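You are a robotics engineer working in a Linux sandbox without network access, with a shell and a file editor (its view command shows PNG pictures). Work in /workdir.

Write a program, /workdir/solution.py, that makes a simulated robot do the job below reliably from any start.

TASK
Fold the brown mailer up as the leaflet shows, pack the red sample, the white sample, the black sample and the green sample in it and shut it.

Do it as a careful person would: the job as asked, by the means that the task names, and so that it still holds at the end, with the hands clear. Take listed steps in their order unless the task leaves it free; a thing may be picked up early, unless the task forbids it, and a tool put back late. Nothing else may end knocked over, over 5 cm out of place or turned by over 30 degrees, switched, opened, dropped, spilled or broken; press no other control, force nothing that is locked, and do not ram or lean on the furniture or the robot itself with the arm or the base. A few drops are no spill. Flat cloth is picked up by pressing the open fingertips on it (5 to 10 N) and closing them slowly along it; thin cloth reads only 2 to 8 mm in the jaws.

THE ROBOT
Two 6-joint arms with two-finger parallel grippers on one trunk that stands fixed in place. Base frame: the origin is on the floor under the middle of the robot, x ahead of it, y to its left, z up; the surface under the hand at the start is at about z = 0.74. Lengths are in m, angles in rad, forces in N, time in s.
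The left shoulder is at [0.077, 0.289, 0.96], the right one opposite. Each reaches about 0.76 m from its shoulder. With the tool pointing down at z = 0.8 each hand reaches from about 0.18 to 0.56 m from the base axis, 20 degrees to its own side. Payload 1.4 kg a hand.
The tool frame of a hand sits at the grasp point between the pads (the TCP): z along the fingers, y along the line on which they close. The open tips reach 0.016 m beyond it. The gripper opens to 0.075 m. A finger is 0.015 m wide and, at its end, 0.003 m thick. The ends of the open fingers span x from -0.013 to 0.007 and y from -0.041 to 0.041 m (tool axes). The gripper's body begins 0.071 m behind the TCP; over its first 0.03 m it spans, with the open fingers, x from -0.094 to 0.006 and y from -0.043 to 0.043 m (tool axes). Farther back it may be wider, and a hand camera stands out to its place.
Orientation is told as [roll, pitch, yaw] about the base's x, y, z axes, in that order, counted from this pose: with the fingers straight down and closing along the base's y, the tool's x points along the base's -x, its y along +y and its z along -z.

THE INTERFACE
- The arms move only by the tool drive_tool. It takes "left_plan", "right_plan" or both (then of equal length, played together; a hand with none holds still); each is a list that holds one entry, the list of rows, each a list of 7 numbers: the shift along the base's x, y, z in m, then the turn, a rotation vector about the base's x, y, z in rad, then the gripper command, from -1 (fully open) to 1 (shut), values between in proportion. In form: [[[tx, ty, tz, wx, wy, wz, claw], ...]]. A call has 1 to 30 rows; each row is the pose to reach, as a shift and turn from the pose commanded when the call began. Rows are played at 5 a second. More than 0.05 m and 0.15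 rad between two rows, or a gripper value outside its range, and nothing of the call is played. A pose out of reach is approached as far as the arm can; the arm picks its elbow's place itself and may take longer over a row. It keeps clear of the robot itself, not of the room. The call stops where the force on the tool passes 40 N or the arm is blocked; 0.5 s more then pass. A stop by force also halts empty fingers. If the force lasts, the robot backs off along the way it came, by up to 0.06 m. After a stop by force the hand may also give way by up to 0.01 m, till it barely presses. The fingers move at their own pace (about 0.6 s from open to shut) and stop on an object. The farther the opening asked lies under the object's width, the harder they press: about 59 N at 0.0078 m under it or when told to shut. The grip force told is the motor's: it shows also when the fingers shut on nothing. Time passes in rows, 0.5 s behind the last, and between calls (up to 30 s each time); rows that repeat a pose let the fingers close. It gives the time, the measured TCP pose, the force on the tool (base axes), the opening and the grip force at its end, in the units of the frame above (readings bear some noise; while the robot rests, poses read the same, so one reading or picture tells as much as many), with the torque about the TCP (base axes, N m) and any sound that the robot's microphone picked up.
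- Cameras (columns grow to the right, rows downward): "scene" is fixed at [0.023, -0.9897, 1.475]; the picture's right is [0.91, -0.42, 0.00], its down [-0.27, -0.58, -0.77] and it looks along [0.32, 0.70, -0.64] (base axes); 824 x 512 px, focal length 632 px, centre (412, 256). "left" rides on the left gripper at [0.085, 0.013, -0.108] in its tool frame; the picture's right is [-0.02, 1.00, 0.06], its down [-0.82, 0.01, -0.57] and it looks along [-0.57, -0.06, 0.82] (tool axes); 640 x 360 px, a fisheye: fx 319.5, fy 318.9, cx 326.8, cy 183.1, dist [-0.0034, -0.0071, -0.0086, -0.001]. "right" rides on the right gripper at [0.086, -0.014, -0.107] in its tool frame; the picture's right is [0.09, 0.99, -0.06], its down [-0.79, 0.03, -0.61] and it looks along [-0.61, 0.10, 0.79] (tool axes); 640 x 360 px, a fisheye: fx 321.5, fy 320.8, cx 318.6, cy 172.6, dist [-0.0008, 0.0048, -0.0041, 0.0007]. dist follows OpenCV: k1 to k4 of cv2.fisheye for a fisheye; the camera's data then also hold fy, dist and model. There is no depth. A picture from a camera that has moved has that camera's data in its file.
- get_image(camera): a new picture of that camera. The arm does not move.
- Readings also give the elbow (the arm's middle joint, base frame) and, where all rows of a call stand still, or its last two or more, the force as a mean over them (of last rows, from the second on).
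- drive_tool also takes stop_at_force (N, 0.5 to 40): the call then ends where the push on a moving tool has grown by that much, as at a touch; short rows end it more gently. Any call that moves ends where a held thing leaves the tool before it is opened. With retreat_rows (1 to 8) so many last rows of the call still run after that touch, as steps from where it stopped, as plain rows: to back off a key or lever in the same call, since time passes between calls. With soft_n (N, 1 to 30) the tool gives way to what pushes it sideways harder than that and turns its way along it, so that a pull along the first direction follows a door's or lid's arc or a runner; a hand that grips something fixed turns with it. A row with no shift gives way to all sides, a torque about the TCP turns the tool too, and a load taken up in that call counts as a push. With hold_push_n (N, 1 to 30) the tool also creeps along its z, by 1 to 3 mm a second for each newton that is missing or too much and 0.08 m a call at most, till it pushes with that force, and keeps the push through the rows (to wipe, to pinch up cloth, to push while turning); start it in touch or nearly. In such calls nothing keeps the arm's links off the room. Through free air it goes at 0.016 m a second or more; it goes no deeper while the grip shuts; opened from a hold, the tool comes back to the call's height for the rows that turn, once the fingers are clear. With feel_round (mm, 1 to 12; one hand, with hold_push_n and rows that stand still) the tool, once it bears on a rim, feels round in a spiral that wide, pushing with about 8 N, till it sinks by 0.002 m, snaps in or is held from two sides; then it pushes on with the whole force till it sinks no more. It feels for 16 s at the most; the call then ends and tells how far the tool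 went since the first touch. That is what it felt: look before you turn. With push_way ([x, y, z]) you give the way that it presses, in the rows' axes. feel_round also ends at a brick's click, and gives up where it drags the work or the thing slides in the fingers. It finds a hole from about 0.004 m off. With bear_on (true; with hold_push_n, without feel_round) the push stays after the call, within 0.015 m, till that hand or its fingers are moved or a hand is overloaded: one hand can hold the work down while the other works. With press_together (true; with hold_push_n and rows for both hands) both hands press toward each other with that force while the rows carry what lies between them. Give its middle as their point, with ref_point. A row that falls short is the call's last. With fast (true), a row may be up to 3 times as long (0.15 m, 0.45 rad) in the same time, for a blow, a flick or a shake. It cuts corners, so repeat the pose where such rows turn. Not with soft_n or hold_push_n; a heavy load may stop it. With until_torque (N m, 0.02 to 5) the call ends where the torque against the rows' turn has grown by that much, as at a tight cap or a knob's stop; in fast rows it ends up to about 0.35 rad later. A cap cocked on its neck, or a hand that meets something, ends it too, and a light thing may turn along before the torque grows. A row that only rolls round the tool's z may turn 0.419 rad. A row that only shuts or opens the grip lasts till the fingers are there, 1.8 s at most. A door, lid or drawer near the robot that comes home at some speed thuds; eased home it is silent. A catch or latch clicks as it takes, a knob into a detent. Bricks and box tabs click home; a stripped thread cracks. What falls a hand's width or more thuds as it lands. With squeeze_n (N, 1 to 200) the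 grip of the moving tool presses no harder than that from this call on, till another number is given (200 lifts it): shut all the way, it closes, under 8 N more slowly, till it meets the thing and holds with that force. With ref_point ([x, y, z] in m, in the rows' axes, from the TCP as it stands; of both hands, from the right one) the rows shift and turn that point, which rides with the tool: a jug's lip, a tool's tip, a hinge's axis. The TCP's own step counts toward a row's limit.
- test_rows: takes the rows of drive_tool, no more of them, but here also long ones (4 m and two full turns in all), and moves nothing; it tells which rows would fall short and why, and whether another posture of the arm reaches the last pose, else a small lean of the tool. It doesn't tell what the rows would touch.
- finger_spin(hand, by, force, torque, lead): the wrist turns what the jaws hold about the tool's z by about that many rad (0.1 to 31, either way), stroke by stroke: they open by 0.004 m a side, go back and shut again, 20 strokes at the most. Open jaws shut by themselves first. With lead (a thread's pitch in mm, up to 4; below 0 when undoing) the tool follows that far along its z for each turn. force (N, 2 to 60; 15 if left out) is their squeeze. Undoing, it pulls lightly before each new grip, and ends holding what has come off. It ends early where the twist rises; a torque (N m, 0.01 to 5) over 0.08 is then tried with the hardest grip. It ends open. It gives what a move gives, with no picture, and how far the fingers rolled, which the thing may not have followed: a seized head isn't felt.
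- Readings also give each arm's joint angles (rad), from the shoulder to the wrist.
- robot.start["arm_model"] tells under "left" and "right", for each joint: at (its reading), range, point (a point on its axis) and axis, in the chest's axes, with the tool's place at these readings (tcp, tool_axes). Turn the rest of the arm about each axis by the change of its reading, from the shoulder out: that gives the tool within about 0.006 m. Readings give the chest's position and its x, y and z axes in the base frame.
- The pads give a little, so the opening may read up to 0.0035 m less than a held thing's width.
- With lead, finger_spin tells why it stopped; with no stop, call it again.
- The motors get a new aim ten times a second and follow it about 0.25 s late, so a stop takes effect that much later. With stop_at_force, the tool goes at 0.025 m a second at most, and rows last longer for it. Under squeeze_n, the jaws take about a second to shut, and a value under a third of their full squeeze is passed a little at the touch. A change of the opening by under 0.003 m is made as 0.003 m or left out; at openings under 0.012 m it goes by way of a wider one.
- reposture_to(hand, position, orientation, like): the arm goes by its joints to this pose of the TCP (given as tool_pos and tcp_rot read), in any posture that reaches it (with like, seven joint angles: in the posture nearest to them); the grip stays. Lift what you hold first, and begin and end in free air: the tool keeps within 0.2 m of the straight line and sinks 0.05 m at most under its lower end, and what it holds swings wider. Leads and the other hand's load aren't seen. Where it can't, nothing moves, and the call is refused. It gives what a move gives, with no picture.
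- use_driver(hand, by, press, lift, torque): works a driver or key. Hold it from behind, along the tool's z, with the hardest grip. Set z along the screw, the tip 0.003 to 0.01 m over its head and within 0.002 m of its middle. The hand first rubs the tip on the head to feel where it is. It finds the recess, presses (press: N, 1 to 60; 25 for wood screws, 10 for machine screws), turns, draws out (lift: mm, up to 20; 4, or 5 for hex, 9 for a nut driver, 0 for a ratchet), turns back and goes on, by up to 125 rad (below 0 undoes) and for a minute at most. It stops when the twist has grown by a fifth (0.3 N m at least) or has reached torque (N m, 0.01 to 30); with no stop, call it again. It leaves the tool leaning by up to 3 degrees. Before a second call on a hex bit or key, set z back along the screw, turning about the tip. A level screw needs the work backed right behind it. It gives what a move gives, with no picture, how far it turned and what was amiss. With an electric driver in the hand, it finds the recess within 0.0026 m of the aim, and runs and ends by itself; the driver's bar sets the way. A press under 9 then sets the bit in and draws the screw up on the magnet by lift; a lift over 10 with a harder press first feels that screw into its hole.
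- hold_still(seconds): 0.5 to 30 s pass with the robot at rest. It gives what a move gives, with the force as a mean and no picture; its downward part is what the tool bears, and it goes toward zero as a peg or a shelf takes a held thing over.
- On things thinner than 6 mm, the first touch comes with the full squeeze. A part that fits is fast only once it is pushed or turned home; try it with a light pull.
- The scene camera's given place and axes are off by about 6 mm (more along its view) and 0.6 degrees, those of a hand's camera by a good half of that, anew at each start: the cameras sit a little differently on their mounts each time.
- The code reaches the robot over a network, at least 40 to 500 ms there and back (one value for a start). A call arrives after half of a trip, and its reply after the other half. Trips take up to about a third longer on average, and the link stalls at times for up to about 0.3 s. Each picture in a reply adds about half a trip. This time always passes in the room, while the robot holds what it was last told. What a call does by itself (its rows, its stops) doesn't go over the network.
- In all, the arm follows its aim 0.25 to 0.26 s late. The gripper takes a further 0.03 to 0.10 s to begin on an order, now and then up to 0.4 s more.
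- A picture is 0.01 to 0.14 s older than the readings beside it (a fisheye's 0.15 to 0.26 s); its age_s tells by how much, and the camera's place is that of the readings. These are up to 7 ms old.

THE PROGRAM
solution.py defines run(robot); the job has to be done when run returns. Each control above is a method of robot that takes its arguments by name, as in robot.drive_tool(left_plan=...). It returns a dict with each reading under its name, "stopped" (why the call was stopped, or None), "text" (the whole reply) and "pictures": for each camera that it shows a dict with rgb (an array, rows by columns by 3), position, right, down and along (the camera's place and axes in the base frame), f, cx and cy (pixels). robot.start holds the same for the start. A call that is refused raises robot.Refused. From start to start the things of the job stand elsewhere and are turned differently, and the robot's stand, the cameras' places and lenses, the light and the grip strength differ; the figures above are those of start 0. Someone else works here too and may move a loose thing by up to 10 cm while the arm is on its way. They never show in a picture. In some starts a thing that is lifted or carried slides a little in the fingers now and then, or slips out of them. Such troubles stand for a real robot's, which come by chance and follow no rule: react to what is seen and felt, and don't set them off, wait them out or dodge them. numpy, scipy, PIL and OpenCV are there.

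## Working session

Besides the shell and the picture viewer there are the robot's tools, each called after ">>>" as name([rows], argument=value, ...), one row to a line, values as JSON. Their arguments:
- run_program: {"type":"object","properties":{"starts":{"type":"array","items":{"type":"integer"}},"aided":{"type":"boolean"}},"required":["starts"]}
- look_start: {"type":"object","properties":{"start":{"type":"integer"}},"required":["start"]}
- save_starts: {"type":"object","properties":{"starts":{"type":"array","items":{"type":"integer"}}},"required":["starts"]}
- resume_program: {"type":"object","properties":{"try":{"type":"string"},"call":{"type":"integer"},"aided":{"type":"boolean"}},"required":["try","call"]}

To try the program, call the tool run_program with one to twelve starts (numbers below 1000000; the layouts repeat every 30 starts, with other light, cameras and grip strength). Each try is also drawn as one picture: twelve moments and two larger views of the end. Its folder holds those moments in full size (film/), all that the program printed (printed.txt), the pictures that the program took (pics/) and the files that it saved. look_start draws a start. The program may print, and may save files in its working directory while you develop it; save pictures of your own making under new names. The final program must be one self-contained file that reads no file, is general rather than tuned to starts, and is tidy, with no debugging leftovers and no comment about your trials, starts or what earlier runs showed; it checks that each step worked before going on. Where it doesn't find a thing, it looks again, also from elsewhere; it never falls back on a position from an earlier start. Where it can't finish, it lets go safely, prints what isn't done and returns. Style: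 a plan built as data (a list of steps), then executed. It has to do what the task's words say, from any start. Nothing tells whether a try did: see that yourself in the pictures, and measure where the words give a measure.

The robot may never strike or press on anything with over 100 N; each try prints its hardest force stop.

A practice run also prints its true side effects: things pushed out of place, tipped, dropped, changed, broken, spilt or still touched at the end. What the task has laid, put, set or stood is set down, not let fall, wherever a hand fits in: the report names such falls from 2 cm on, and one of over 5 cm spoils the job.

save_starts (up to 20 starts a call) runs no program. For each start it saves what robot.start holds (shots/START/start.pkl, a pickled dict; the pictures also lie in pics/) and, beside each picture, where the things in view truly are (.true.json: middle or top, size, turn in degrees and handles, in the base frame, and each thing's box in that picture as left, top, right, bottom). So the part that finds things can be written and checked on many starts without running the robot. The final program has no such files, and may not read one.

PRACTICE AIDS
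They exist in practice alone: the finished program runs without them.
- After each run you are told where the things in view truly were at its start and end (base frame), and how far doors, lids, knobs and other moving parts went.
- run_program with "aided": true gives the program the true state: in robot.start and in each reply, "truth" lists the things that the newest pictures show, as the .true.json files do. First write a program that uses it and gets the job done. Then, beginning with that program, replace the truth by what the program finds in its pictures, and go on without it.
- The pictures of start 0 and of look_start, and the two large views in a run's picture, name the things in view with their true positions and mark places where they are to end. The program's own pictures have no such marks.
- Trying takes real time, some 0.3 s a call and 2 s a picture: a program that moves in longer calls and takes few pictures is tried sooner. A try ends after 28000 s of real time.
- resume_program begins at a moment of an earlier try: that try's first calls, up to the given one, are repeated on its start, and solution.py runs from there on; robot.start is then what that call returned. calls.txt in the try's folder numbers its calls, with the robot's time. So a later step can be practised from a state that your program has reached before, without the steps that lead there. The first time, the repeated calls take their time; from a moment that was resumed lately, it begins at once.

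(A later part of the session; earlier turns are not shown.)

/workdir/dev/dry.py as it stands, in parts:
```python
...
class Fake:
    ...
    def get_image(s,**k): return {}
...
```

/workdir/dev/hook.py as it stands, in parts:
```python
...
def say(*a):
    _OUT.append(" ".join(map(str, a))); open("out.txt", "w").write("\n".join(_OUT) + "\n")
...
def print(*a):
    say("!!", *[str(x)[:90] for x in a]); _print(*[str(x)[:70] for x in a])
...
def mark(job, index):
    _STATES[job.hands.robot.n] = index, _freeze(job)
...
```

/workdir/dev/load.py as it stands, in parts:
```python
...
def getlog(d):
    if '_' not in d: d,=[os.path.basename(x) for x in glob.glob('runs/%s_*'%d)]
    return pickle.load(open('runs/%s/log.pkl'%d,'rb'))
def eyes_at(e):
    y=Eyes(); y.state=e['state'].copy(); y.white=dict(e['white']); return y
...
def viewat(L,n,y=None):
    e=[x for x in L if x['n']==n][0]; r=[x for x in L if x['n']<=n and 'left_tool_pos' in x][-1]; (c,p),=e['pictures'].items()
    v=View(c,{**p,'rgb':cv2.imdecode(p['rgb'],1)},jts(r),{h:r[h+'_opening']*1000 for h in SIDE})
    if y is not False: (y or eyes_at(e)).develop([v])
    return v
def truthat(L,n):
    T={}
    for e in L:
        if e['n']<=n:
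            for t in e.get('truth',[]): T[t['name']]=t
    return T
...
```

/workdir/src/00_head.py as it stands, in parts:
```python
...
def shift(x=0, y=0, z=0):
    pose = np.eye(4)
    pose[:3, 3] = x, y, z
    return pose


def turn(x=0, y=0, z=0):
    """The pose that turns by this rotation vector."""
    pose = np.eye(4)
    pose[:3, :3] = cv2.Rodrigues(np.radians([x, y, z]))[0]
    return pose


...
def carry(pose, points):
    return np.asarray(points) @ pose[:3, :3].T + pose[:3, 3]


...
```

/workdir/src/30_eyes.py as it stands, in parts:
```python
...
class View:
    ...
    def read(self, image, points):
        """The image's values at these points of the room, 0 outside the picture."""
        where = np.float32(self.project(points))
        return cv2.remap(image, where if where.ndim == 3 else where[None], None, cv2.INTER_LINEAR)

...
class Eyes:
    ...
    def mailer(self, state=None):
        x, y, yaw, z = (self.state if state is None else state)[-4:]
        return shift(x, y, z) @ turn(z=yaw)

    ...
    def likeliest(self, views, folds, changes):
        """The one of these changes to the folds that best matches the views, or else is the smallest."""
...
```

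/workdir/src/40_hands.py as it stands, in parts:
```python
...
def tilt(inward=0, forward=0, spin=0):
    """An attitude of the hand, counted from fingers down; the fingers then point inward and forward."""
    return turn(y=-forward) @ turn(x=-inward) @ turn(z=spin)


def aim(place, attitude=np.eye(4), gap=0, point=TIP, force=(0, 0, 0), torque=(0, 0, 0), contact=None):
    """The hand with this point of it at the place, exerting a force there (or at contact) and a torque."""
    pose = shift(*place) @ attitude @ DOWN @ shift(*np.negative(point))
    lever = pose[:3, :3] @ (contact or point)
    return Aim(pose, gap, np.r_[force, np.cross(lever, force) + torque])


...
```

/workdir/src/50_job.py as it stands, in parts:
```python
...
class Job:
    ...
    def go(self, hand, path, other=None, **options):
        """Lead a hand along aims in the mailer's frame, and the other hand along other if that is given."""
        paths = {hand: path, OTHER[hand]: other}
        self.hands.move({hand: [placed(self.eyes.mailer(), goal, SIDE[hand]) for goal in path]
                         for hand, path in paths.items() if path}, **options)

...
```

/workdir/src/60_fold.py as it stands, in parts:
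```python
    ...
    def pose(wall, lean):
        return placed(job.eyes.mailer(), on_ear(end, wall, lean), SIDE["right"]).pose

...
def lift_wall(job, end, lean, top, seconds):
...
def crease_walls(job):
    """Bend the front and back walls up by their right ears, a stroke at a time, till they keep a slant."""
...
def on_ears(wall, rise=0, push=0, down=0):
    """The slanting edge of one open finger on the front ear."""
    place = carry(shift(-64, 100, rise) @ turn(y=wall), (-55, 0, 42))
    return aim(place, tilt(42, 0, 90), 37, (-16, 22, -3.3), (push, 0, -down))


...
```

View /workdir/tmp/a.png

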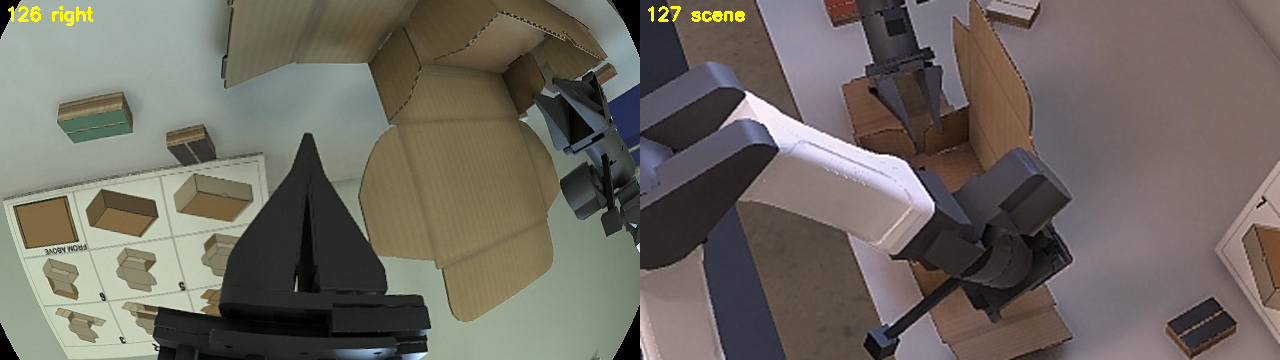

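```bash
cd /workdir && cat > dev/x1.py <<'E'

def _pk2(job, tag):
    job.hands.robot.get_image(camera="scene"); job.hands.robot.get_image(camera="left"); T=job.hands.robot.T; P=inv(job.eyes.mailer())@job.hands.pose("left"); A=inv(job.eyes.mailer())@job.hands.aims["left"].pose
    say(job.hands.robot.n, tag, carry(P,(-16,0,-3.3)), "r%.1f dr%.1f"%(np.degrees(P[2,1]),np.degrees(P[2,1]-A[2,1])), "F%.1f B%.1f lfe%.0f lbe%.0f"%tuple(T["brown mailer "+k]["now"] for k in("front wall","back wall","left front ear","left back ear")), [job.hands.robot.n-job.hands.robot.age["brown mailer "+k] for k in ("front wall","back wall")], np.int32(np.multiply(job.hands.reading["left_moment"],1000)))
def across_ears(gap, down, roll=0):
    return aim((0, 100, 47 + gap / 4.6), turn(y=-roll) @ tilt(42, 0, 90), gap, (-16, 0, -3.3), (0, 0, -down))
def stand_walls(job):
    back = partial(on_ear, "back", 87, -30)
    if job.folds["back"] < 1:
        crease_walls(job)
        lift_wall(job, "back", -30, 87, 0)
        job.go("right", [back(ear=76, down=12, torque=220)])
        job.go("left", [aim((-12, 8, 2), tilt(22, 24)), aim((-12, 8, 100), tilt(22, 24)), aim((-40, 100, 120), tilt(30, 0, 45), 37)])
        mark(job, 10); say("mark", job.hands.robot.n)
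    push = 3
    job.go("left", [on_ears(55, 35), on_ears(50, 12), on_ears(50, 4)]); _pk2(job, "hover")
    for a in [on_ears(50), on_ears(51, 0, push / 2, 4), on_ears(53, 0, push, 8), on_ears(62, 0, push - 1, 8), on_ears(75, 0, push - 2, 9), on_ears(86, 0, 0, 12), on_ears(90, 0, 0, 17)]:
        job.go("left", [a]); _pk2(job, "rail")
    job.go("left", [across_ears(gap, 20) for gap in (37, 33, 29)], wait=0.4); _pk2(job, "closed")
    for roll in (2, 4, 6, 8, 10, 12, 14, 10, 6, 2):
        job.go("left", [across_ears(29, 20, roll)], wait=0.2); _pk2(job, "roll%d" % roll)
    raise _Halt
E
python - <<'E'
import pickle
for s in (4,26,28,24):
    S=pickle.load(open('/workdir/runs/074_start%d/states.pkl'%s,'rb')); print(s,[k for k in S if S[k][0]==10])
E
dev/build from=074_start26:99 dev/x1.py
```

```text
4 [124]
26 [98]
28 [131]
24 [120]Traceback (most recent call last):
  File "/workdir/dev/build", line 9, in <module>
    d,n=A['from'].split(':'); n=int(n); d,=glob.glob('runs/%s*'%d) if '_' not in d else ['runs/'+d]; first,b=pickle.load(open(d+'/states.pkl','rb'))[n]; blob=base64.b64encode(zlib.compress(b)).decode(); print('resume',d,n,'step',first)
                                                                                                             ~~~~~~~~~~~~~~~~~~~~~~~~~~~~~~~~~~~~~~~^^^
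KeyError: 99
```

>>> resume_program(try="074_start26", call=99, aided=true)

```text
start 26: the program ran to its end; ended at 354 s after 98 calls; force stops 0; side effects: none; picture: runs/075_start26/film.png
truly, at the start (base frame, m): brown mailer middle [0.41, 0.069, 0.738], turned -92.0 degrees; red sample middle [0.392, 0.388, 0.745], turned 0.0 degrees; brown mailer inside top [0.414, 0.069, 0.739], turned -92.0 degrees; white sample middle [0.592, 0.298, 0.745], turned -43.0 degrees; black sample middle [0.585, -0.261, 0.745], turned -169.0 degrees; green sample middle [0.493, -0.345, 0.745], turned 89.0 degrees; brown mailer left front ear middle [0.321, 0.201, 0.738], turned to -0.0 degrees (shut 90.0, open 0.0); brown mailer left outer wall middle [0.415, 0.204, 0.738], turned to 0.0 degrees (shut 90.0, open 0.0); brown mailer left wall top middle [0.416, 0.239, 0.738], turned to 0.0 degrees (shut 90.0, open 0.0); brown mailer left inner wall middle [0.418, 0.273, 0.738], turned to 0.0 degrees (shut 90.0, open 0.0); brown mailer front wall middle [0.315, 0.073, 0.738], turned to 0.0 degrees (shut 90.0, open 0.0); brown mailer left back ear middle [0.509, 0.194, 0.738], turned to 0.0 degrees (shut 90.0, open 0.0); brown mailer back wall middle [0.506, 0.066, 0.738], turned to -0.0 degrees (shut 90.0, open 0.0); brown mailer right front ear middle [0.311, -0.056, 0.738], turned to -0.0 degrees (shut 90.0, open 0.0); brown mailer left lid wing middle [0.605, 0.178, 0.738], turned to 0.0 degrees (shut 90.0, open 0.0); brown mailer right outer wall middle [0.405, -0.066, 0.738], turned to 0.0 degrees (shut 90.0, open 0.0)
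truly, at the end (base frame, m): brown mailer middle [0.391, 0.0, 0.738], turned -90.0 degrees; red sample middle [0.392, 0.388, 0.745], turned 0.0 degrees; brown mailer inside top [0.395, 0.0, 0.739], turned -90.0 degrees; white sample middle [0.592, 0.298, 0.745], turned -43.0 degrees; black sample middle [0.585, -0.261, 0.745], turned -169.0 degrees; green sample middle [0.493, -0.345, 0.745], turned 89.0 degrees; brown mailer left inner wall middle [0.391, 0.202, 0.752], turned to 6.6 degrees (shut 90.0, open 0.0); brown mailer right inner wall middle [0.39, -0.201, 0.752], turned to 6.1 degrees (shut 90.0, open 0.0); brown mailer left front ear middle [0.297, 0.1, 0.767], turned to 90.0 degrees (shut 90.0, open 0.0); brown mailer right front ear middle [0.296, -0.099, 0.767], turned to 90.1 degrees (shut 90.0, open 0.0); brown mailer left wall top middle [0.391, 0.17, 0.739], turned to 15.6 degrees (shut 90.0, open 0.0); brown mailer right wall top middle [0.39, -0.169, 0.739], turned to 16.0 degrees (shut 90.0, open 0.0); brown mailer left outer wall middle [0.391, 0.135, 0.738], turned to 0.0 degrees (shut 90.0, open 0.0); brown mailer right outer wall middle [0.39, -0.135, 0.738], turned to 0.0 degrees (shut 90.0, open 0.0); brown mailer left back ear middle [0.485, 0.1, 0.767], turned to 89.4 degrees (shut 90.0, open 0.0); brown mailer right back ear middle [0.485, -0.1, 0.767], turned to 89.9 degrees (shut 90.0, open 0.0)
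truly, parts that move: brown mailer left front ear turns from 90 (shut) to 0 (open) degrees: -0 at the start, -0 to 90.9 on the way, 90 at the end; brown mailer left outer wall turns from 90 (shut) to 0 (open) degrees: 0 at the start, 0 to 0 on the way, 0 at the end; brown mailer left wall top turns from 90 (shut) to 0 (open) degrees: 0 at the start, 0 to 39.1 on the way, 15.6 at the end; brown mailer left inner wall turns from 90 (shut) to 0 (open) degrees: 0 at the start, 0 to 23.1 on the way, 6.6 at the end; brown mailer front wall turns from 90 (shut) to 0 (open) degrees: 0 at the start, 0 to 0 on the way, 0 at the end; brown mailer left back ear turns from 90 (shut) to 0 (open) degrees: 0 at the start, 0 to 90.6 on the way, 89.4 at the end; brown mailer back wall turns from 90 (shut) to 0 (open) degrees: -0 at the start, -0 to 0.1 on the way, -0 at the end; brown mailer right front ear turns from 90 (shut) to 0 (open) degrees: -0 at the start, -0 to 90.9 on the way, 90.1 at the end
find the mailer and the samples: the flat mailer was not seen
find the mailer and the samples: the flat mailer was not seen
find the mailer and the samples: the flat mailer was not seen
find the mailer and the samples: the flat mailer was not seen
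Not done: find the mailer and the samples; move samples out of the way; slide th
```

```bash
cd /workdir && dev/o 075 all
```

```text
17:02
== 075_start26
   fit 0.51 [388.6   0.    0. ]
   fit 0.26 [391.4 -33.8  14.8]
   fit 0.08 [457.2 -51.  109.2]
   fit 0.07 [ 480.8   45.  -131.2]
   fit 0.10 [ 439.6   57.8 -105.2]
   fit 0.08 [519.4 -44.4 136.3]
!! find the mailer and the samples: the flat mailer was not seen
   fit 0.51 [405.4  11.2  -4.2]
   fit 0.27 [391.4 -27.4  14.8]
   fit 0.08 [459.6 -47.8 110.3]
   fit 0.07 [ 495.4   36.4 -134.7]
   fit 0.10 [ 442.8   53.2 -105.2]
   fit 0.10 [505.  -66.  138.8]
!! find the mailer and the samples: the flat mailer was not seen
   fit 0.50 [385.   -3.2   1.5]
   fit 0.26 [391.4 -33.8  14.8]
   fit 0.07 [ 496.8   36.4 -134.7]
   fit 0.08 [457.8 -60.  112. ]
   fit 0.09 [ 439.6   60.4 -105.2]
   fit 0.10 [505.  -66.  137.3]
!! find the mailer and the samples: the flat mailer was not seen
   fit 0.50 [385.   -3.2   1.5]
   fit 0.28 [391.4 -30.6  14.8]
   fit 0.08 [460.  -63.2 113. ]
   fit 0.07 [ 493.6   36.4 -134.7]
   fit 0.09 [ 436.4   57.2 -105.2]
   fit 0.10 [501.8 -62.2 137.3]
!! find the mailer and the samples: the flat mailer was not seen
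#98 354s 0 find the mailer and the  | [502 -62 137 742] err[110.8 -62.2 137.3   4. ] lfe90 lbe89 lT16 lI7 rfe90 rbe90 rT16 rI6
!! Not done: find the mailer and the samples; move samples out of the way; slide the mailer between the
real 169s cpu 45s
```

```bash
cd /workdir && dev/build from=074_start26:98 dev/x1.py
```

```text
resume runs/074_start26 98 step 10
```

>>> resume_program(try="074_start26", call=98, aided=true)

```text
start 26: the program ran to its end; ended at 282 s after 83 calls; force stops 0; side effects: sample box right back ear is still touched; sample box left front ear is still touched; sample box left back ear is still touched; picture: runs/076_start26/film.png
truly, at the start (base frame, m): brown mailer middle [0.41, 0.069, 0.738], turned -92.0 degrees; red sample middle [0.392, 0.388, 0.745], turned 0.0 degrees; brown mailer inside top [0.414, 0.069, 0.739], turned -92.0 degrees; white sample middle [0.592, 0.298, 0.745], turned -43.0 degrees; black sample middle [0.585, -0.261, 0.745], turned -169.0 degrees; green sample middle [0.493, -0.345, 0.745], turned 89.0 degrees; brown mailer left front ear middle [0.321, 0.201, 0.738], turned to -0.0 degrees (shut 90.0, open 0.0); brown mailer left outer wall middle [0.415, 0.204, 0.738], turned to 0.0 degrees (shut 90.0, open 0.0); brown mailer left wall top middle [0.416, 0.239, 0.738], turned to 0.0 degrees (shut 90.0, open 0.0); brown mailer left inner wall middle [0.418, 0.273, 0.738], turned to 0.0 degrees (shut 90.0, open 0.0); brown mailer front wall middle [0.315, 0.073, 0.738], turned to 0.0 degrees (shut 90.0, open 0.0); brown mailer left back ear middle [0.509, 0.194, 0.738], turned to 0.0 degrees (shut 90.0, open 0.0); brown mailer back wall middle [0.506, 0.066, 0.738], turned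 to -0.0 degrees (shut 90.0, open 0.0); brown mailer right front ear middle [0.311, -0.056, 0.738], turned to -0.0 degrees (shut 90.0, open 0.0); brown mailer left lid wing middle [0.605, 0.178, 0.738], turned to 0.0 degrees (shut 90.0, open 0.0); brown mailer right outer wall middle [0.405, -0.066, 0.738], turned to 0.0 degrees (shut 90.0, open 0.0)
truly, at the end (base frame, m): brown mailer middle [0.391, 0.0, 0.738], turned -90.0 degrees; red sample middle [0.392, 0.388, 0.745], turned 0.0 degrees; brown mailer inside top [0.395, 0.0, 0.739], turned -90.0 degrees; white sample middle [0.592, 0.298, 0.745], turned -43.0 degrees; black sample middle [0.585, -0.261, 0.745], turned -169.0 degrees; green sample middle [0.493, -0.345, 0.745], turned 89.0 degrees; brown mailer right back ear middle [0.427, -0.108, 0.769], turned to 75.2 degrees (shut 90.0, open 0.0); brown mailer left back ear middle [0.428, 0.096, 0.769], turned to 96.2 degrees (shut 90.0, open 0.0); brown mailer right outer wall middle [0.39, -0.135, 0.738], turned to 0.0 degrees (shut 90.0, open 0.0); brown mailer left front ear middle [0.352, 0.099, 0.772], turned to 92.6 degrees (shut 90.0, open 0.0); brown mailer right front ear middle [0.35, -0.101, 0.772], turned to 86.8 degrees (shut 90.0, open 0.0); brown mailer right wall top middle [0.389, -0.17, 0.739], turned to 16.0 degrees (shut 90.0, open 0.0); brown mailer left outer wall middle [0.392, 0.135, 0.738], turned to 0.0 degrees (shut 90.0, open 0.0); brown mailer left lid wing middle [0.461, 0.115, 0.865], turned to 0.0 degrees (shut 90.0, open 0.0); brown mailer right lid wing middle [0.459, -0.116, 0.865], turned to 0.0 degrees (shut 90.0, open 0.0); brown mailer right inner wall middle [0.389, -0.202, 0.752], turned to 6.2 degrees (shut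 90.0, open 0.0)
truly, parts that move: brown mailer left front ear turns from 90 (shut) to 0 (open) degrees: -0 at the start, -0 to 94.3 on the way, 92.6 at the end; brown mailer left outer wall turns from 90 (shut) to 0 (open) degrees: 0 at the start, 0 to 0 on the way, 0 at the end; brown mailer left wall top turns from 90 (shut) to 0 (open) degrees: 0 at the start, 0 to 39.1 on the way, 15.6 at the end; brown mailer left inner wall turns from 90 (shut) to 0 (open) degrees: 0 at the start, 0 to 23.1 on the way, 6.6 at the end; brown mailer front wall turns from 90 (shut) to 0 (open) degrees: 0 at the start, 0 to 79.9 on the way, 61.8 at the end; brown mailer left back ear turns from 90 (shut) to 0 (open) degrees: 0 at the start, 0 to 97.7 on the way, 96.2 at the end; brown mailer back wall turns from 90 (shut) to 0 (open) degrees: -0 at the start, -0 to 86.3 on the way, 86.3 at the end; brown mailer right front ear turns from 90 (shut) to 0 (open) degrees: -0 at the start, -0 to 90.9 on the way, 86.8 at the end
```

```bash
cd /workdir && dev/o 076 all
```

```text
17:11
== 076_start26
mark 124
127 hover [-44.7  98.8  74.6] r0.0 dr0.0 F45.6 B86.3 lfe90 lbe90 [0, 3] [ 40  10 -10]
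130 rail [-44.6  97.2  74.6] r-0.2 dr-0.2 F45.7 B86.3 lfe93 lbe90 [0, 6] [ 60  40 -30]
133 rail [-37.2  98.   73.8] r-1.7 dr-1.7 F50.7 B86.3 lfe94 lbe90 [0, 9] [ 60 130 -40]
136 rail [-24.   99.4  72.2] r-4.1 dr-4.1 F61.8 B86.3 lfe93 lbe90 [0, 12] [ 80 200 -30]
139 rail [-16.2 100.1  69.6] r-3.3 dr-3.3 F61.8 B86.3 lfe92 lbe90 [3, 15] [ 50 110  50]
142 rail [ -3.1 100.9  63.3] r-3.4 dr-3.4 F61.8 B86.3 lfe91 lbe90 [6, 18] [80 90 50]
145 rail [  3.8 101.3  58.2] r-3.2 dr-3.2 F61.8 B86.3 lfe91 lbe93 [9, 21] [180  20  80]
148 rail [ 4.6 99.2 57.1] r-3.4 dr-3.4 F61.8 B86.3 lfe93 lbe97 [12, 24] [ 300 -280  150]
151 closed [ 4.7 99.  55.5] r-2.8 dr-2.8 F61.8 B86.3 lfe94 lbe98 [15, 27] [ 280 -320   10]
154 roll2 [ 3.2 99.4 54.1] r-4.1 dr-2.1 F61.8 B86.3 lfe94 lbe98 [18, 30] [ 350 -140  -50]
157 roll4 [  3.5 100.   53.7] r-5.4 dr-1.4 F61.8 B86.3 lfe93 lbe96 [21, 33] [380 -10 -40]
160 roll6 [  3.4 100.4  53.2] r-7.1 dr-1.1 F61.8 B86.3 lfe93 lbe95 [24, 36] [360  30   0]
163 roll8 [  3.4 100.4  53.1] r-8.7 dr-0.7 F61.8 B86.3 lfe92 lbe94 [27, 39] [ 320   90 -100]
166 roll10 [  4.3 100.7  52.4] r-11.0 dr-1.1 F61.8 B86.3 lfe92 lbe94 [30, 42] [ 270   20 -100]
169 roll12 [  5.2 101.4  52. ] r-13.2 dr-1.2 F61.8 B86.3 lfe92 lbe94 [33, 45] [240  10 -90]
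172 roll14 [  5.  101.   51.4] r-15.3 dr-1.4 F61.8 B86.3 lfe92 lbe94 [36, 48] [290 -30 -70]
175 roll10 [  7.6 100.4  53.6] r-12.5 dr-2.5 F61.8 B86.3 lfe92 lbe95 [39, 51] [ 290 -260   30]
178 roll6 [ 7.  99.9 54.6] r-9.2 dr-3.2 F61.8 B86.3 lfe93 lbe96 [42, 54] [ 260 -420   60]
181 roll2 [  7.6 100.3  55.9] r-5.6 dr-3.6 F61.8 B86.3 lfe93 lbe96 [45, 57] [ 330 -430   60]
halt
real 230s cpu 1s
```

```bash
cd /workdir && cat > tmp/w2.py <<'E'
exec(open('/workdir/dev/load.py').read())
L=getlog(sys.argv[1]); print(truthat(L,150)['brown mailer left front ear'])
for e in L:
    if e['call']=='drive_tool' and e['n']>=int(sys.argv[2]):
        T=truthat(L,e['n']+2); m=np.array(T['brown mailer']['centre'])
        print(e['n']+2,[np.int32(np.round((np.array(T['brown mailer '+k]['centre'])-m)*1000))[::2].tolist() for k in('left front ear','right front ear','left back ear','left lid wing')],[t['name'][13:] for t in e['truth']] if e['n']==146 else '')
E
python tmp/w2.py 076 125; dev/pics 076 127 136 142 148 151 163 raw
```

```text
{'name': 'brown mailer left front ear', 'centre': [0.352, 0.098, 0.771], 'handles': [[0.376, 0.097, 0.77]], 'moves': 'turns', 'axis': [0.12, 0.0, -0.99], 'pivot': [0.324, 0.1, 0.77], 'now': 93.7, 'shut_open': [90.0, 0.0]}
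127 [[-64, 42], [-65, 42], [38, 32], [73, 126]] 
130 [[-64, 42], [-65, 42], [38, 32], [73, 126]] 
133 [[-60, 41], [-62, 41], [38, 32], [73, 126]] 
136 [[-52, 40], [-54, 40], [38, 32], [73, 126]] 
139 [[-48, 38], [-49, 38], [38, 32], [73, 126]] 
142 [[-40, 34], [-41, 34], [38, 32], [73, 126]] 
145 [[-36, 31], [-37, 31], [38, 32], [73, 126]] 
148 [[-36, 31], [-38, 31], [38, 32], [73, 126]] ['', '', 'inside', '', '', '', 'right back ear', 'left back ear', 'left front ear', 'right outer wall', 'right front ear', 'right wall top', 'left outer wall', 'right lid wing', 'left lid wing', 'right inner wall']
151 [[-39, 33], [-40, 33], [37, 31], [70, 127]] 
154 [[-38, 33], [-39, 33], [37, 31], [70, 127]] 
157 [[-37, 32], [-39, 32], [37, 31], [70, 127]] 
160 [[-37, 32], [-38, 32], [37, 31], [70, 127]] 
163 [[-36, 32], [-38, 32], [37, 31], [70, 127]] 
166 [[-36, 31], [-37, 31], [37, 31], [70, 127]] 
169 [[-35, 31], [-37, 31], [37, 31], [70, 127]] 
172 [[-34, 30], [-36, 30], [37, 31], [70, 127]] 
175 [[-35, 31], [-37, 31], [37, 31], [70, 127]] 
178 [[-37, 32], [-38, 32], [37, 31], [70, 127]] 
181 [[-39, 34], [-41, 34], [37, 31], [70, 127]] 
```

View /workdir/tmp/a.png

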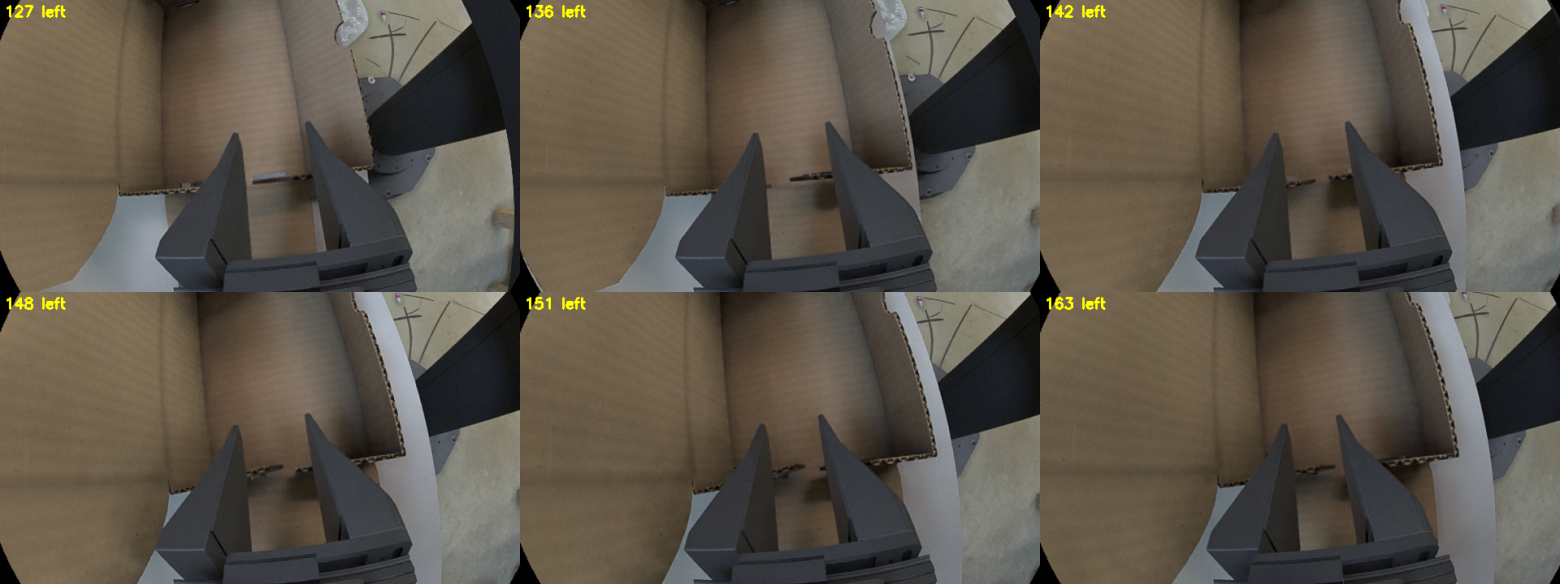

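```bash
cd /workdir && sed -n 1,173p src/30_eyes.py | grep -v "^$" | sed -n 1,200p | head -150; sed -n 196,287p src/30_eyes.py
```

```text
# ---------------------------------------------------------------- pictures
class View:
    """One picture. Its camera's true pose, and with it the robot's outline, are filled in by Eyes."""
    def __init__(self, camera, picture, joints, gaps):
        self.camera, self.joints, self.gaps = camera, joints, gaps
        self.rgb = cv2.GaussianBlur(np.float32(picture["rgb"]), (0, 0), 0.8) + 4
        self.focal = np.array([picture["f"], picture.get("fy") or picture["f"]])
        self.centre = np.array([picture["cx"], picture["cy"]])
        self.fisheye = picture["dist"] if picture.get("model") == "fisheye" else None
        self.pose = shift(*np.multiply(picture["position"], 1000))
        left, _, right = np.linalg.svd(np.transpose([picture["right"], picture["down"], picture["along"]]))
        self.pose[:3, :3] = left @ right
        self.mount = inv(links(camera, joints[camera])[-1]) @ self.pose if camera in SIDE else self.pose
        self.slack = np.zeros(6)
        self.clear = self.tint = self.brown = self.card = None
    def pixels(self, local):
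        """Where points, given in the camera's own frame, fall in the picture."""
        if self.fisheye is None:
            return self.centre + self.focal * local[..., :2] / np.maximum(local[..., 2:], 1)
        radius = np.hypot(local[..., :1], local[..., 1:2]) + 1e-9
        angle = np.minimum(np.arctan2(radius, local[..., 2:]), 1.4)
        bent = angle * np.polyval([*self.fisheye[::-1], 1], angle ** 2)
        return self.centre + self.focal * local[..., :2] * (bent / radius)
    def project(self, points):
        return self.pixels(carry(inv(self.pose), points))
    def read(self, image, points):
        """The image's values at these points of the room, 0 outside the picture."""
        where = np.float32(self.project(points))
        return cv2.remap(image, where if where.ndim == 3 else where[None], None, cv2.INTER_LINEAR)
    def hide(self, balls):
        """Mark what the robot covers, and the dark corners of a fisheye."""
        clear = np.ones(self.rgb.shape[:2], np.uint8)
        if self.fisheye is not None:
            clear = cv2.circle(0 * clear, np.int32(self.centre).tolist(), int(0.96 * self.focal[0]), 1, -1)
        ring = np.arange(0, 360, 30)[:, None]
        for middle, radius in zip(carry(inv(self.pose), balls[:, :3]), balls[:, 3]):
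            if middle[2] > 0 and norm(middle) > 1.05 * radius:
                axes = np.linalg.svd(middle[None])[2] * radius / np.sqrt(1 - radius ** 2 / (middle @ middle))
                cv2.fillPoly(clear, [np.int32(self.pixels(middle + cos(ring) * axes[1] + sin(ring) * axes[2]))], 0)
        self.clear = np.float32(clear)
    def balance(self, white):
        """Express the colours against the table's: brightness, warmth and greenness, all as logarithms."""
        red, green, blue = np.moveaxis(np.log(self.rgb / np.float32(white)), -1, 0)
        self.tint = np.dstack([green, red - blue, green - (red + blue) / 2])
        self.brown = ramp(red - blue, 0.09, 0.25) * self.clear
        self.card = 2 * self.brown - self.clear
    def without(self, mask):
        """This view with a part of it blanked out."""
        view, rest = copy(self), 1 - cv2.dilate(mask, np.ones((5, 5)))
        view.clear, view.brown = self.clear * rest, self.brown * rest
        return view
    def silhouette(self, mailer, folds, names=PANELS):
        mask = np.zeros(self.rgb.shape[:2], np.uint8)
        for name, pose in panel_poses(folds).items():
            for face in (-CARD / 2, CARD / 2) if name in names else ():
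                outline = self.project(carry(mailer @ pose @ shift(z=face), EDGES[name][0]))
                cv2.fillPoly(mask, [np.int32(np.clip(outline, -3000, 3000) * 8)], 1, shift=3)
        return np.float32(mask)
    def outline(self, mailer, folds, names):
        """The points of these panels that bound the mailer in the picture, and the outward way at each."""
        points, ways = [], []
        for name, pose in panel_poses(folds).items():
            if name in names:
                edge, way, corner = EDGES[name]
                points.append([carry(pose @ shift(z=face), edge[corner > 3]) for face in (-CARD / 2, CARD / 2)])
                ways.append(way[corner > 3] @ pose[:3, :3].T)
        points, ways = np.tile(np.concatenate(points, 1), (1, 2, 1)), np.vstack(ways)
        spots = self.project(carry(mailer, points))
        along = self.project(carry(mailer, points[0] + np.r_[ways, -ways])) - spots[0]
        outward = along[:, ::-1] * (1, -1) / (norm(along, axis=1, keepdims=True) + 1e-9)
        outer = ((spots * outward).sum(-1).argmax(0), np.arange(len(outward)))
        points, spots = points[outer], spots[outer]
        covered = profile(self.silhouette(mailer, folds), spots, outward, [-4, -2, 2, 3.5, 5]) > 0.5
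        keep = (covered == (True, True, False, False, False)).all(1)
        return points[keep], spots[keep], outward[keep]
    def card_edges(self, spots, outward, span):
        """How far outward of each spot the card ends, in pixels, and whether it ends within the span."""
        steps = np.arange(-span - 5, span + 5.1, 0.5)
        blue, warmth, clear = (profile(image, spots, outward, steps)
                               for image in (self.rgb[..., 2], self.tint[..., 1], self.clear))
        inner, outer = np.s_[:, 2:-18], np.s_[:, 18:-2]
        slope = blue[:, 11:-9] - blue[:, 9:-11]
        likely = (warmth[inner] - warmth[outer] > 0.15) & (blue[outer] > 1.2 * blue[inner])
        strength = slope * likely * (clear[inner] * clear[outer] > 0.9)
        rows, peak = np.arange(len(spots)), 1 + strength[:, 1:-1].argmax(1)
        before, at, after = (slope[rows, peak + step] for step in (-1, 0, 1))
        fine = np.clip(0.25 * (before - after) / np.minimum(before - 2 * at + after, -1e-6), -0.5, 0.5)
        return steps[10 + peak] + fine, (strength[rows, peak] > 2.5) & (at >= np.maximum(before, after))
def profile(image, spots, ways, steps):
    """The image's values along a line through each spot."""
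    where = spots[:, None] + ways[:, None] * np.asarray(steps)[:, None]
    return ndimage.map_coordinates(image, [where[..., 1], where[..., 0]], order=1)
def palest(views, points, percent):
    """The colour of the bare table, taken from the palest of these points of it."""
    seen = np.vstack([view.read(view.rgb, points)[view.read(view.clear, points) > 0.99] for view in views])
    return np.median(seen[seen[:, 2] >= np.percentile(seen[:, 2], 100 - percent)], 0)
def slopes(function, values, which):
    """The derivatives of a function by some of its values."""
    steps, base = 0.01 * np.eye(len(values)), function(values)
    result = np.zeros((len(base), len(values)))
    for index in which:
        result[:, index] = (function(values + steps[index]) - base) / 0.01
    return result
def fingertip(brightness, guess):
    """The pixel at which the dark finger near this guess ends."""
    corner = np.int32(guess) - (25, 22)
    patch = brightness[corner[1]:corner[1] + 50, corner[0]:corner[0] + 50]
    patch = cv2.resize(patch, None, fx=4, fy=4, interpolation=cv2.INTER_CUBIC)
    level = (np.percentile(patch[-30:], 15) + np.percentile(patch[:40], 30)) / 2
    for _ in range(2):
        blobs = ndimage.label(patch < level)[0]
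        rows, columns = np.nonzero(blobs == 1 + np.bincount(blobs[-1], minlength=2)[1:].argmax())
        end = rows < rows.min() + 12
        column, row = columns[end].mean(), rows[end].mean() - 6.5
        level = ndimage.map_coordinates(patch, [[row - 15, row + 23], [column] * 2], order=1, mode="nearest").mean()
    return corner + (np.array([column, row]) + 0.5) / 4 - 0.5
class Eyes:
    """Keeps the mailer's place and the errors of the arms and cameras fitted to the pictures.
    The flat blank serves as the gauge. Each arm has 24 errors: the offsets and the gains of its
    joints, and a shift and turn each of its base and of its camera.
    """
    PART = {"left": np.arange(24), "right": np.arange(24, 48), "scene": np.arange(48, 54)}
    SPOT, HEIGHT = np.arange(54, 57), 57
    def __init__(self):
        arm = np.diag([0.5] * 3 + [2.3] * 3 + [0.7] * 6 + [3] * 3 + [0.5, 0.5, 0.3] + [4] * 3 + [0.35] * 3)
        arm[12:14, 3:6] += 2.3 * np.array([(4.3, 0, 0), (0, 1.6, -0.75)])  # wrist offsets turn the tips more than move them
        spread = block_diag(arm, arm, np.diag([6, 6, 15, 0.6, 0.6, 0.6, 50, 50, 20, 10]))
        self.doubt = spread @ spread.T
        self.state = np.r_[np.zeros(57), 742]
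        self.white = {}
    @property
    def spot(self):
        return self.state[self.SPOT]
    @property
    def table(self):
        return self.state[self.HEIGHT] - CARD / 2
    def mailer(self, state=None):
        x, y, yaw, z = (self.state if state is None else state)[-4:]
        return shift(x, y, z) @ turn(z=yaw)
    def tool(self, hand, joints, state=None):
        """Where the tool truly is when the joints read like this."""
        offsets, gains, base, _ = (self.state if state is None else state)[self.PART[hand]].reshape(4, 6)
        joints = joints + offsets + gains / 100 * (joints - JOINT_MIDDLE)
        return arm_base(hand) @ nudge(base) @ inv(arm_base(hand)) @ links(hand, joints)[-1]
        top = grid(np.arange(320, 680, 8), np.arange(-500, 500, 8), [self.table])
        for camera in {view.camera for view in views} - set(self.white):
            self.white[camera] = palest([view for view in views if view.camera == camera], top, 25)
        for view in views:
            view.balance(self.white[view.camera])

    def fit_mounts(self, views):
        """Correct the place of each hand's camera by where it sees its own open fingertips."""
        for hand in SIDE:
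            own = [view for view in views if view.camera == hand]
            view, mount = own[0], self.PART[hand][-6:]
            tips = [(7.5, side * (np.mean([each.gaps[hand] for each in own]) / 2 + 1.5), 15) for side in (1, -1)]

            def expected(state):
                return view.pixels(carry(inv(view.mount @ nudge(state[mount])), tips)).ravel()

            brightness = np.median([each.rgb.max(2) for each in own], 0)
            seen = np.ravel([fingertip(brightness, guess) for guess in expected(self.state).reshape(2, 2)])
            start = self.state.copy()
            for _ in range(3):
                slope = slopes(expected, self.state, mount)
                gain = self.doubt @ slope.T @ inv(slope @ self.doubt @ slope.T + 0.6 ** 2 * np.eye(4))
                self.state = start + gain @ (seen - expected(self.state) + slope @ (self.state - start))
            self.doubt -= gain @ slope @ self.doubt

    def seek(self, views, folds, spots, step):
        """The spot, near one of these, where the mailer's shape best matches the brown in the views."""
        inside, outside = card_points(folds, 33), grid(np.arange(-180, 370, 26), np.arange(-286, 287, 26), [0])
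        away = cKDTree(card_points(folds, 8)[:, :2]).query(outside[:, :2])[0]
        outside = outside[(away > 12) & (away < 45)]

        def score(some):
            on, off = (lay_out(some, points + (0, 0, self.table)) for points in (inside, outside))
            return sum(view.read(view.card, on).sum(1) - view.read(view.brown, off).sum(1) for view in views)

        return climb(score, spots, step, 4)

    def fit(self, views, folds, names=PANELS, spans=(16, 10, 6, 4, 3), learn=False):
        """Fit the mailer's outline to the views; with learn, fit the errors of the arms as well.

        Returns the share of the outline in view that was found where it should be.
        """
        free = np.arange(len(self.state)) if learn else self.SPOT
        start, doubt = self.state.copy(), self.doubt.copy()
        doubt[self.SPOT, self.SPOT] += np.square([30, 30, 10])
        looseness = np.diag(1 / np.square([1.2, 1.2, 1.2, 0.25, 0.25, 0.25]))
        for span in spans:
            weight = inv(doubt)
            pull = weight @ (start - self.state)
            terms, hits, wanted = [], 0, 0
            for view in views:
                view.pose = self.camera(view, self.state) @ nudge(view.slack)
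                points, spots, outward = view.outline(self.mailer(), folds, names)
                miss, found = view.card_edges(spots, outward, span)
                local = carry(inv(view.pose) @ self.mailer(), points)
                by_camera = slopes(lambda six: (view.pixels(carry(inv(nudge(six)), local)) * outward).sum(1),
                                   np.zeros(6), range(6))
                back = inv(self.camera(view, self.state)) @ self.mailer()
                by_state = slopes(lambda state: change(np.eye(4), back @ inv(self.mailer(state)) @ self.camera(view, state)),
                                  self.state, np.intersect1d(free, [*self.PART[view.camera], *self.SPOT, self.HEIGHT]))
                trust = by_camera.T * found / ((span / 4) ** 2 + miss ** 2)
                stiff = trust @ by_camera
                push = trust @ miss + stiff @ view.slack
                give = inv(stiff + looseness * (1 if view.camera in SIDE else 400))
                weight += by_state.T @ (stiff - stiff @ give @ stiff) @ by_state
                pull += by_state.T @ (push - stiff @ give @ push)
                terms.append((give @ push, give @ stiff @ by_state))
                hits += np.sum(found & (abs(miss) < 1.5))
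                wanted += np.sum(profile(view.clear, spots, outward, [-4, 4]).min(1) > 0.9)
            step = np.zeros(len(start))
            step[free] = solve(weight[np.ix_(free, free)], pull[free])
            self.state += step
            for view, (slack, relief) in zip(views, terms):
                view.slack = slack - relief @ step
        share = hits / max(wanted, 60)
        if learn and share > 0.6:
            self.doubt = inv(weight)
        elif learn:
            self.state = start
        self.develop(views)
        return share

    def likeliest(self, views, folds, changes):
        """The one of these changes to the folds that best matches the views, or else is the smallest."""
        def match(angles):
            shapes = (view.silhouette(self.mailer(), {**folds, **angles}) for view in views)
            return (sum(np.vdot(shape, view.card) for shape, view in zip(shapes, views))
                    - 4 * sum(abs(angle - folds[name]) for name, angle in angles.items()))

        return max(changes, key=match)
```

```bash
cd /workdir && cat > tmp/w3.py <<'E'
exec(open('/workdir/dev/load.py').read())
L=getlog(sys.argv[1])
for e in L:
    if 'left' in e['pictures'] and len(e['pictures'])==1 and e['n']>=int(sys.argv[2]):
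        T=truthat(L,e['n']); y=eyes_at(e); v=viewat(L,e['n'],y); f={**e['folds'],'back':88}
        F=90-np.degrees(np.arcsin(T['brown mailer left front ear']['axis'][0])); B=90-np.degrees(np.arcsin(T['brown mailer left back ear']['axis'][0]))
        f.update(y.likeliest([v],f,[{'front':a} for a in range(30,100)])); f.update(y.likeliest([v],f,[{'back':a} for a in range(70,100)]))
        print(e['n'],'F %.1f/%d B %.1f/%d'%(F,f['front'],B,f['back']))
E
python tmp/w3.py 076 125
```

```text
127 F 45.6/48 B 86.6/83
130 F 45.6/48 B 86.6/83
133 F 50.9/55 B 86.6/84
136 F 62.0/67 B 86.6/85
139 F 68.9/73 B 86.6/85
142 F 80.8/85 B 86.6/85
145 F 87.7/91 B 86.6/86
148 F 87.7/92 B 86.6/86
151 F 83.1/87 B 87.7/89
154 F 84.3/86 B 87.7/91
157 F 84.8/87 B 87.7/90
160 F 86.0/88 B 87.7/91
163 F 87.1/88 B 87.7/91
166 F 88.3/88 B 87.7/91
169 F 89.4/89 B 87.7/91
172 F 90.6/90 B 87.7/91
175 F 88.9/91 B 87.7/89
178 F 86.0/89 B 87.7/89
181 F 81.4/86 B 87.7/89
```

```bash
cd /workdir && cat > dev/x1.py <<'E'

def _pk2(job, tag):
    job.hands.robot.get_image(camera="left"); T=job.hands.robot.T; P=inv(job.eyes.mailer())@job.hands.pose("left"); A=inv(job.eyes.mailer())@job.hands.aims["left"].pose
    say(job.hands.robot.n, tag, carry(P,(-16,0,-3.3)), "r%.1f dr%.1f"%(np.degrees(P[2,1]),np.degrees(P[2,1]-A[2,1])), "F%.1f B%.1f"%tuple(90-np.degrees(np.arcsin(T["brown mailer left %s ear"%k]["axis"][0])) for k in ("front","back")), "lfe%.0f lbe%.0f"%tuple(T["brown mailer "+k]["now"] for k in("left front ear","left back ear")))
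def across_ears(gap, down, roll=0):
    return aim((0, 100, 47 + gap / 4.6), turn(y=-roll) @ tilt(42, 0, 90), gap, (-16, 0, -3.3), (0, 0, -down))
def on_ears(wall, rise=0, push=0, down=0, reach=42):
    place = carry(shift(-64, 100, rise) @ turn(y=wall), (-55 + (reach - 42) * 0.42, 0, reach))
    return aim(place, tilt(42, 0, 90), 34, (-16, 20.5, -3.3), (push, 0, -down))
def stand_walls(job):
    back = partial(on_ear, "back", 87, -30)
    if job.folds["back"] < 1:
        crease_walls(job)
        lift_wall(job, "back", -30, 87, 0)
        job.go("right", [back(ear=76, down=12, torque=220)])
        job.go("left", [aim((-12, 8, 2), tilt(22, 24)), aim((-12, 8, 100), tilt(22, 24)), aim((-40, 100, 120), tilt(30, 0, 45), 37)])
        mark(job, 10); say("mark", job.hands.robot.n)
    push = 3
    for reach in (46, 43, 40, 37, 34, 31, 38):
        at = partial(on_ears, reach=reach)
        job.go("left", [at(55, 35), at(46, 12), at(46, 4)]); _pk2(job, "hover %d" % reach)
        job.go("left", [at(46), at(47, 0, push / 2, 4), at(50, 0, push, 8), at(62, 0, push - 1, 8), at(75, 0, push - 2, 9), at(86, 0, 0.5, 12), on_ears(90, 0, 1, 17, 43.5)], wait=0.4); _pk2(job, "  rail")
        job.go("left", [across_ears(34, 18, 1)], wait=0.4); _pk2(job, "  across")
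        if reach != 38: job.go("left", [on_ears(80), on_ears(70, 35)])
    job.go("right", [back(ear=80), back(ear=95), back(ear=92), back(30, ear=92), back(30, ear=92), back(30, 50, ear=92),
                     aim((-8, 200, 100), tilt(20, 30))]); _pk2(job, "  released")
    raise _Halt
E
dev/build from=076_start26:124 dev/x1.py
```

```text
resume runs/076_start26 124 step 10
```

>>> resume_program(try="076_start26", call=124, aided=true)

```text
start 26: the program ran to its end; ended at 312 s after 53 calls; force stops 0; side effects: sample box left front ear is still touched; picture: runs/077_start26/film.png
truly, at the start (base frame, m): brown mailer middle [0.41, 0.069, 0.738], turned -92.0 degrees; red sample middle [0.392, 0.388, 0.745], turned 0.0 degrees; brown mailer inside top [0.414, 0.069, 0.739], turned -92.0 degrees; white sample middle [0.592, 0.298, 0.745], turned -43.0 degrees; black sample middle [0.585, -0.261, 0.745], turned -169.0 degrees; green sample middle [0.493, -0.345, 0.745], turned 89.0 degrees; brown mailer left front ear middle [0.321, 0.201, 0.738], turned to -0.0 degrees (shut 90.0, open 0.0); brown mailer left outer wall middle [0.415, 0.204, 0.738], turned to 0.0 degrees (shut 90.0, open 0.0); brown mailer left wall top middle [0.416, 0.239, 0.738], turned to 0.0 degrees (shut 90.0, open 0.0); brown mailer left inner wall middle [0.418, 0.273, 0.738], turned to 0.0 degrees (shut 90.0, open 0.0); brown mailer front wall middle [0.315, 0.073, 0.738], turned to 0.0 degrees (shut 90.0, open 0.0); brown mailer left back ear middle [0.509, 0.194, 0.738], turned to 0.0 degrees (shut 90.0, open 0.0); brown mailer back wall middle [0.506, 0.066, 0.738], turned to -0.0 degrees (shut 90.0, open 0.0); brown mailer right front ear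 middle [0.311, -0.056, 0.738], turned to -0.0 degrees (shut 90.0, open 0.0); brown mailer left lid wing middle [0.605, 0.178, 0.738], turned to 0.0 degrees (shut 90.0, open 0.0); brown mailer right outer wall middle [0.405, -0.066, 0.738], turned to 0.0 degrees (shut 90.0, open 0.0)
truly, at the end (base frame, m): brown mailer middle [0.391, 0.0, 0.738], turned -91.0 degrees; red sample middle [0.392, 0.388, 0.745], turned 0.0 degrees; brown mailer inside top [0.395, 0.0, 0.739], turned -91.0 degrees; white sample middle [0.592, 0.298, 0.745], turned -43.0 degrees; black sample middle [0.585, -0.261, 0.745], turned -169.0 degrees; green sample middle [0.493, -0.345, 0.745], turned 89.0 degrees; brown mailer left front ear middle [0.358, 0.103, 0.767], turned to 85.3 degrees (shut 90.0, open 0.0); brown mailer left outer wall middle [0.393, 0.135, 0.738], turned to 0.0 degrees (shut 90.0, open 0.0); brown mailer left back ear middle [0.462, 0.099, 0.779], turned to 89.7 degrees (shut 90.0, open 0.0); brown mailer right inner wall middle [0.387, -0.202, 0.752], turned to 6.2 degrees (shut 90.0, open 0.0); brown mailer front wall middle [0.328, 0.001, 0.769], turned to 92.1 degrees (shut 90.0, open 0.0); brown mailer left wall top middle [0.393, 0.17, 0.739], turned to 15.6 degrees (shut 90.0, open 0.0); brown mailer right wall top middle [0.388, -0.17, 0.739], turned to 16.0 degrees (shut 90.0, open 0.0); brown mailer left inner wall middle [0.394, 0.202, 0.752], turned to 6.6 degrees (shut 90.0, open 0.0); brown mailer right outer wall middle [0.388, -0.135, 0.738], turned to 0.4 degrees (shut 90.0, open 0.0); brown mailer right front ear middle [0.355, -0.101, 0.767], turned to 86.8 degrees (shut 90.0, open 0.0)
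truly, parts that move: brown mailer left front ear turns from 90 (shut) to 0 (open) degrees: -0 at the start, -0 to 93.3 on the way, 85.3 at the end; brown mailer left outer wall turns from 90 (shut) to 0 (open) degrees: 0 at the start, 0 to 0 on the way, 0 at the end; brown mailer left wall top turns from 90 (shut) to 0 (open) degrees: 0 at the start, 0 to 15.6 on the way, 15.6 at the end; brown mailer left inner wall turns from 90 (shut) to 0 (open) degrees: 0 at the start, 0 to 6.6 on the way, 6.6 at the end; brown mailer front wall turns from 90 (shut) to 0 (open) degrees: 0 at the start, 0 to 92.1 on the way, 92.1 at the end; brown mailer left back ear turns from 90 (shut) to 0 (open) degrees: 0 at the start, 0 to 97.3 on the way, 89.7 at the end; brown mailer back wall turns from 90 (shut) to 0 (open) degrees: -0 at the start, -0 to 86.4 on the way, 86.4 at the end; brown mailer right front ear turns from 90 (shut) to 0 (open) degrees: -0 at the start, -0 to 90.1 on the way, 86.8 at the end
```

```bash
cd /workdir && dev/o 077 all
```

```text
17:18
== 077_start26
129 hover 46 [-47.8  99.3  75.2] r-0.1 dr-0.1 F45.6 B86.0 lfe90 lbe90
131   rail [ 3.6 99.8 56.3] r-3.0 dr-3.0 F88.9 B86.0 lfe93 lbe97
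133   across [  1.7 100.2  55.4] r-2.9 dr-1.9 F89.4 B86.0 lfe93 lbe97
136 hover 43 [-51.2  99.3  73.8] r0.1 dr0.1 F49.5 B86.6 lfe90 lbe90
138   rail [ -1.7 103.1  57.4] r0.4 dr0.4 F92.3 B86.6 lfe87 lbe90
140   across [ -3.1 102.9  56.7] r1.2 dr2.2 F92.3 B86.6 lfe87 lbe90
143 hover 40 [-54.7  97.6  73.6] r-0.3 dr-0.3 F52.4 B86.6 lfe88 lbe90
145   rail [ -8.1 101.9  58.1] r2.4 dr2.4 F92.3 B86.6 lfe86 lbe90
147   across [ -9.7 100.7  57.8] r2.4 dr3.4 F92.3 B86.6 lfe86 lbe90
150 hover 37 [-56.9  99.   71.9] r-0.2 dr-0.2 F53.1 B86.6 lfe90 lbe90
152   rail [ -9.7 102.1  58.1] r3.2 dr3.2 F92.3 B86.6 lfe88 lbe90
154   across [-11.1 101.   57.9] r3.4 dr4.4 F92.3 B86.6 lfe88 lbe90
157 hover 34 [-57.1  98.7  72.2] r-0.7 dr-0.7 F53.1 B86.6 lfe90 lbe90
159   rail [-10.  100.9  58.1] r2.8 dr2.8 F92.3 B86.6 lfe90 lbe90
161   across [-11.  100.9  57.6] r3.2 dr4.2 F92.3 B86.6 lfe90 lbe90
164 hover 31 [-59.2  97.5  74.4] r-1.2 dr-1.2 F55.9 B86.6 lfe92 lbe90
166   rail [-17.  100.5  57.9] r4.8 dr4.8 F92.3 B86.6 lfe90 lbe90
168   across [-17.6 100.4  57.6] r5.3 dr6.3 F92.3 B86.6 lfe90 lbe90
171 hover 38 [-54.5  98.4  71.3] r-0.1 dr-0.1 F53.1 B86.6 lfe90 lbe90
173   rail [ -9.2 102.   58. ] r3.4 dr3.4 F92.3 B86.6 lfe85 lbe90
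175   across [-10.8 101.1  57.5] r3.9 dr4.9 F92.3 B86.6 lfe85 lbe90
177   released [-10.6 100.9  57.7] r3.5 dr4.5 F92.3 B39.6 lfe85 lbe90
halt
real 121s cpu 1s
```

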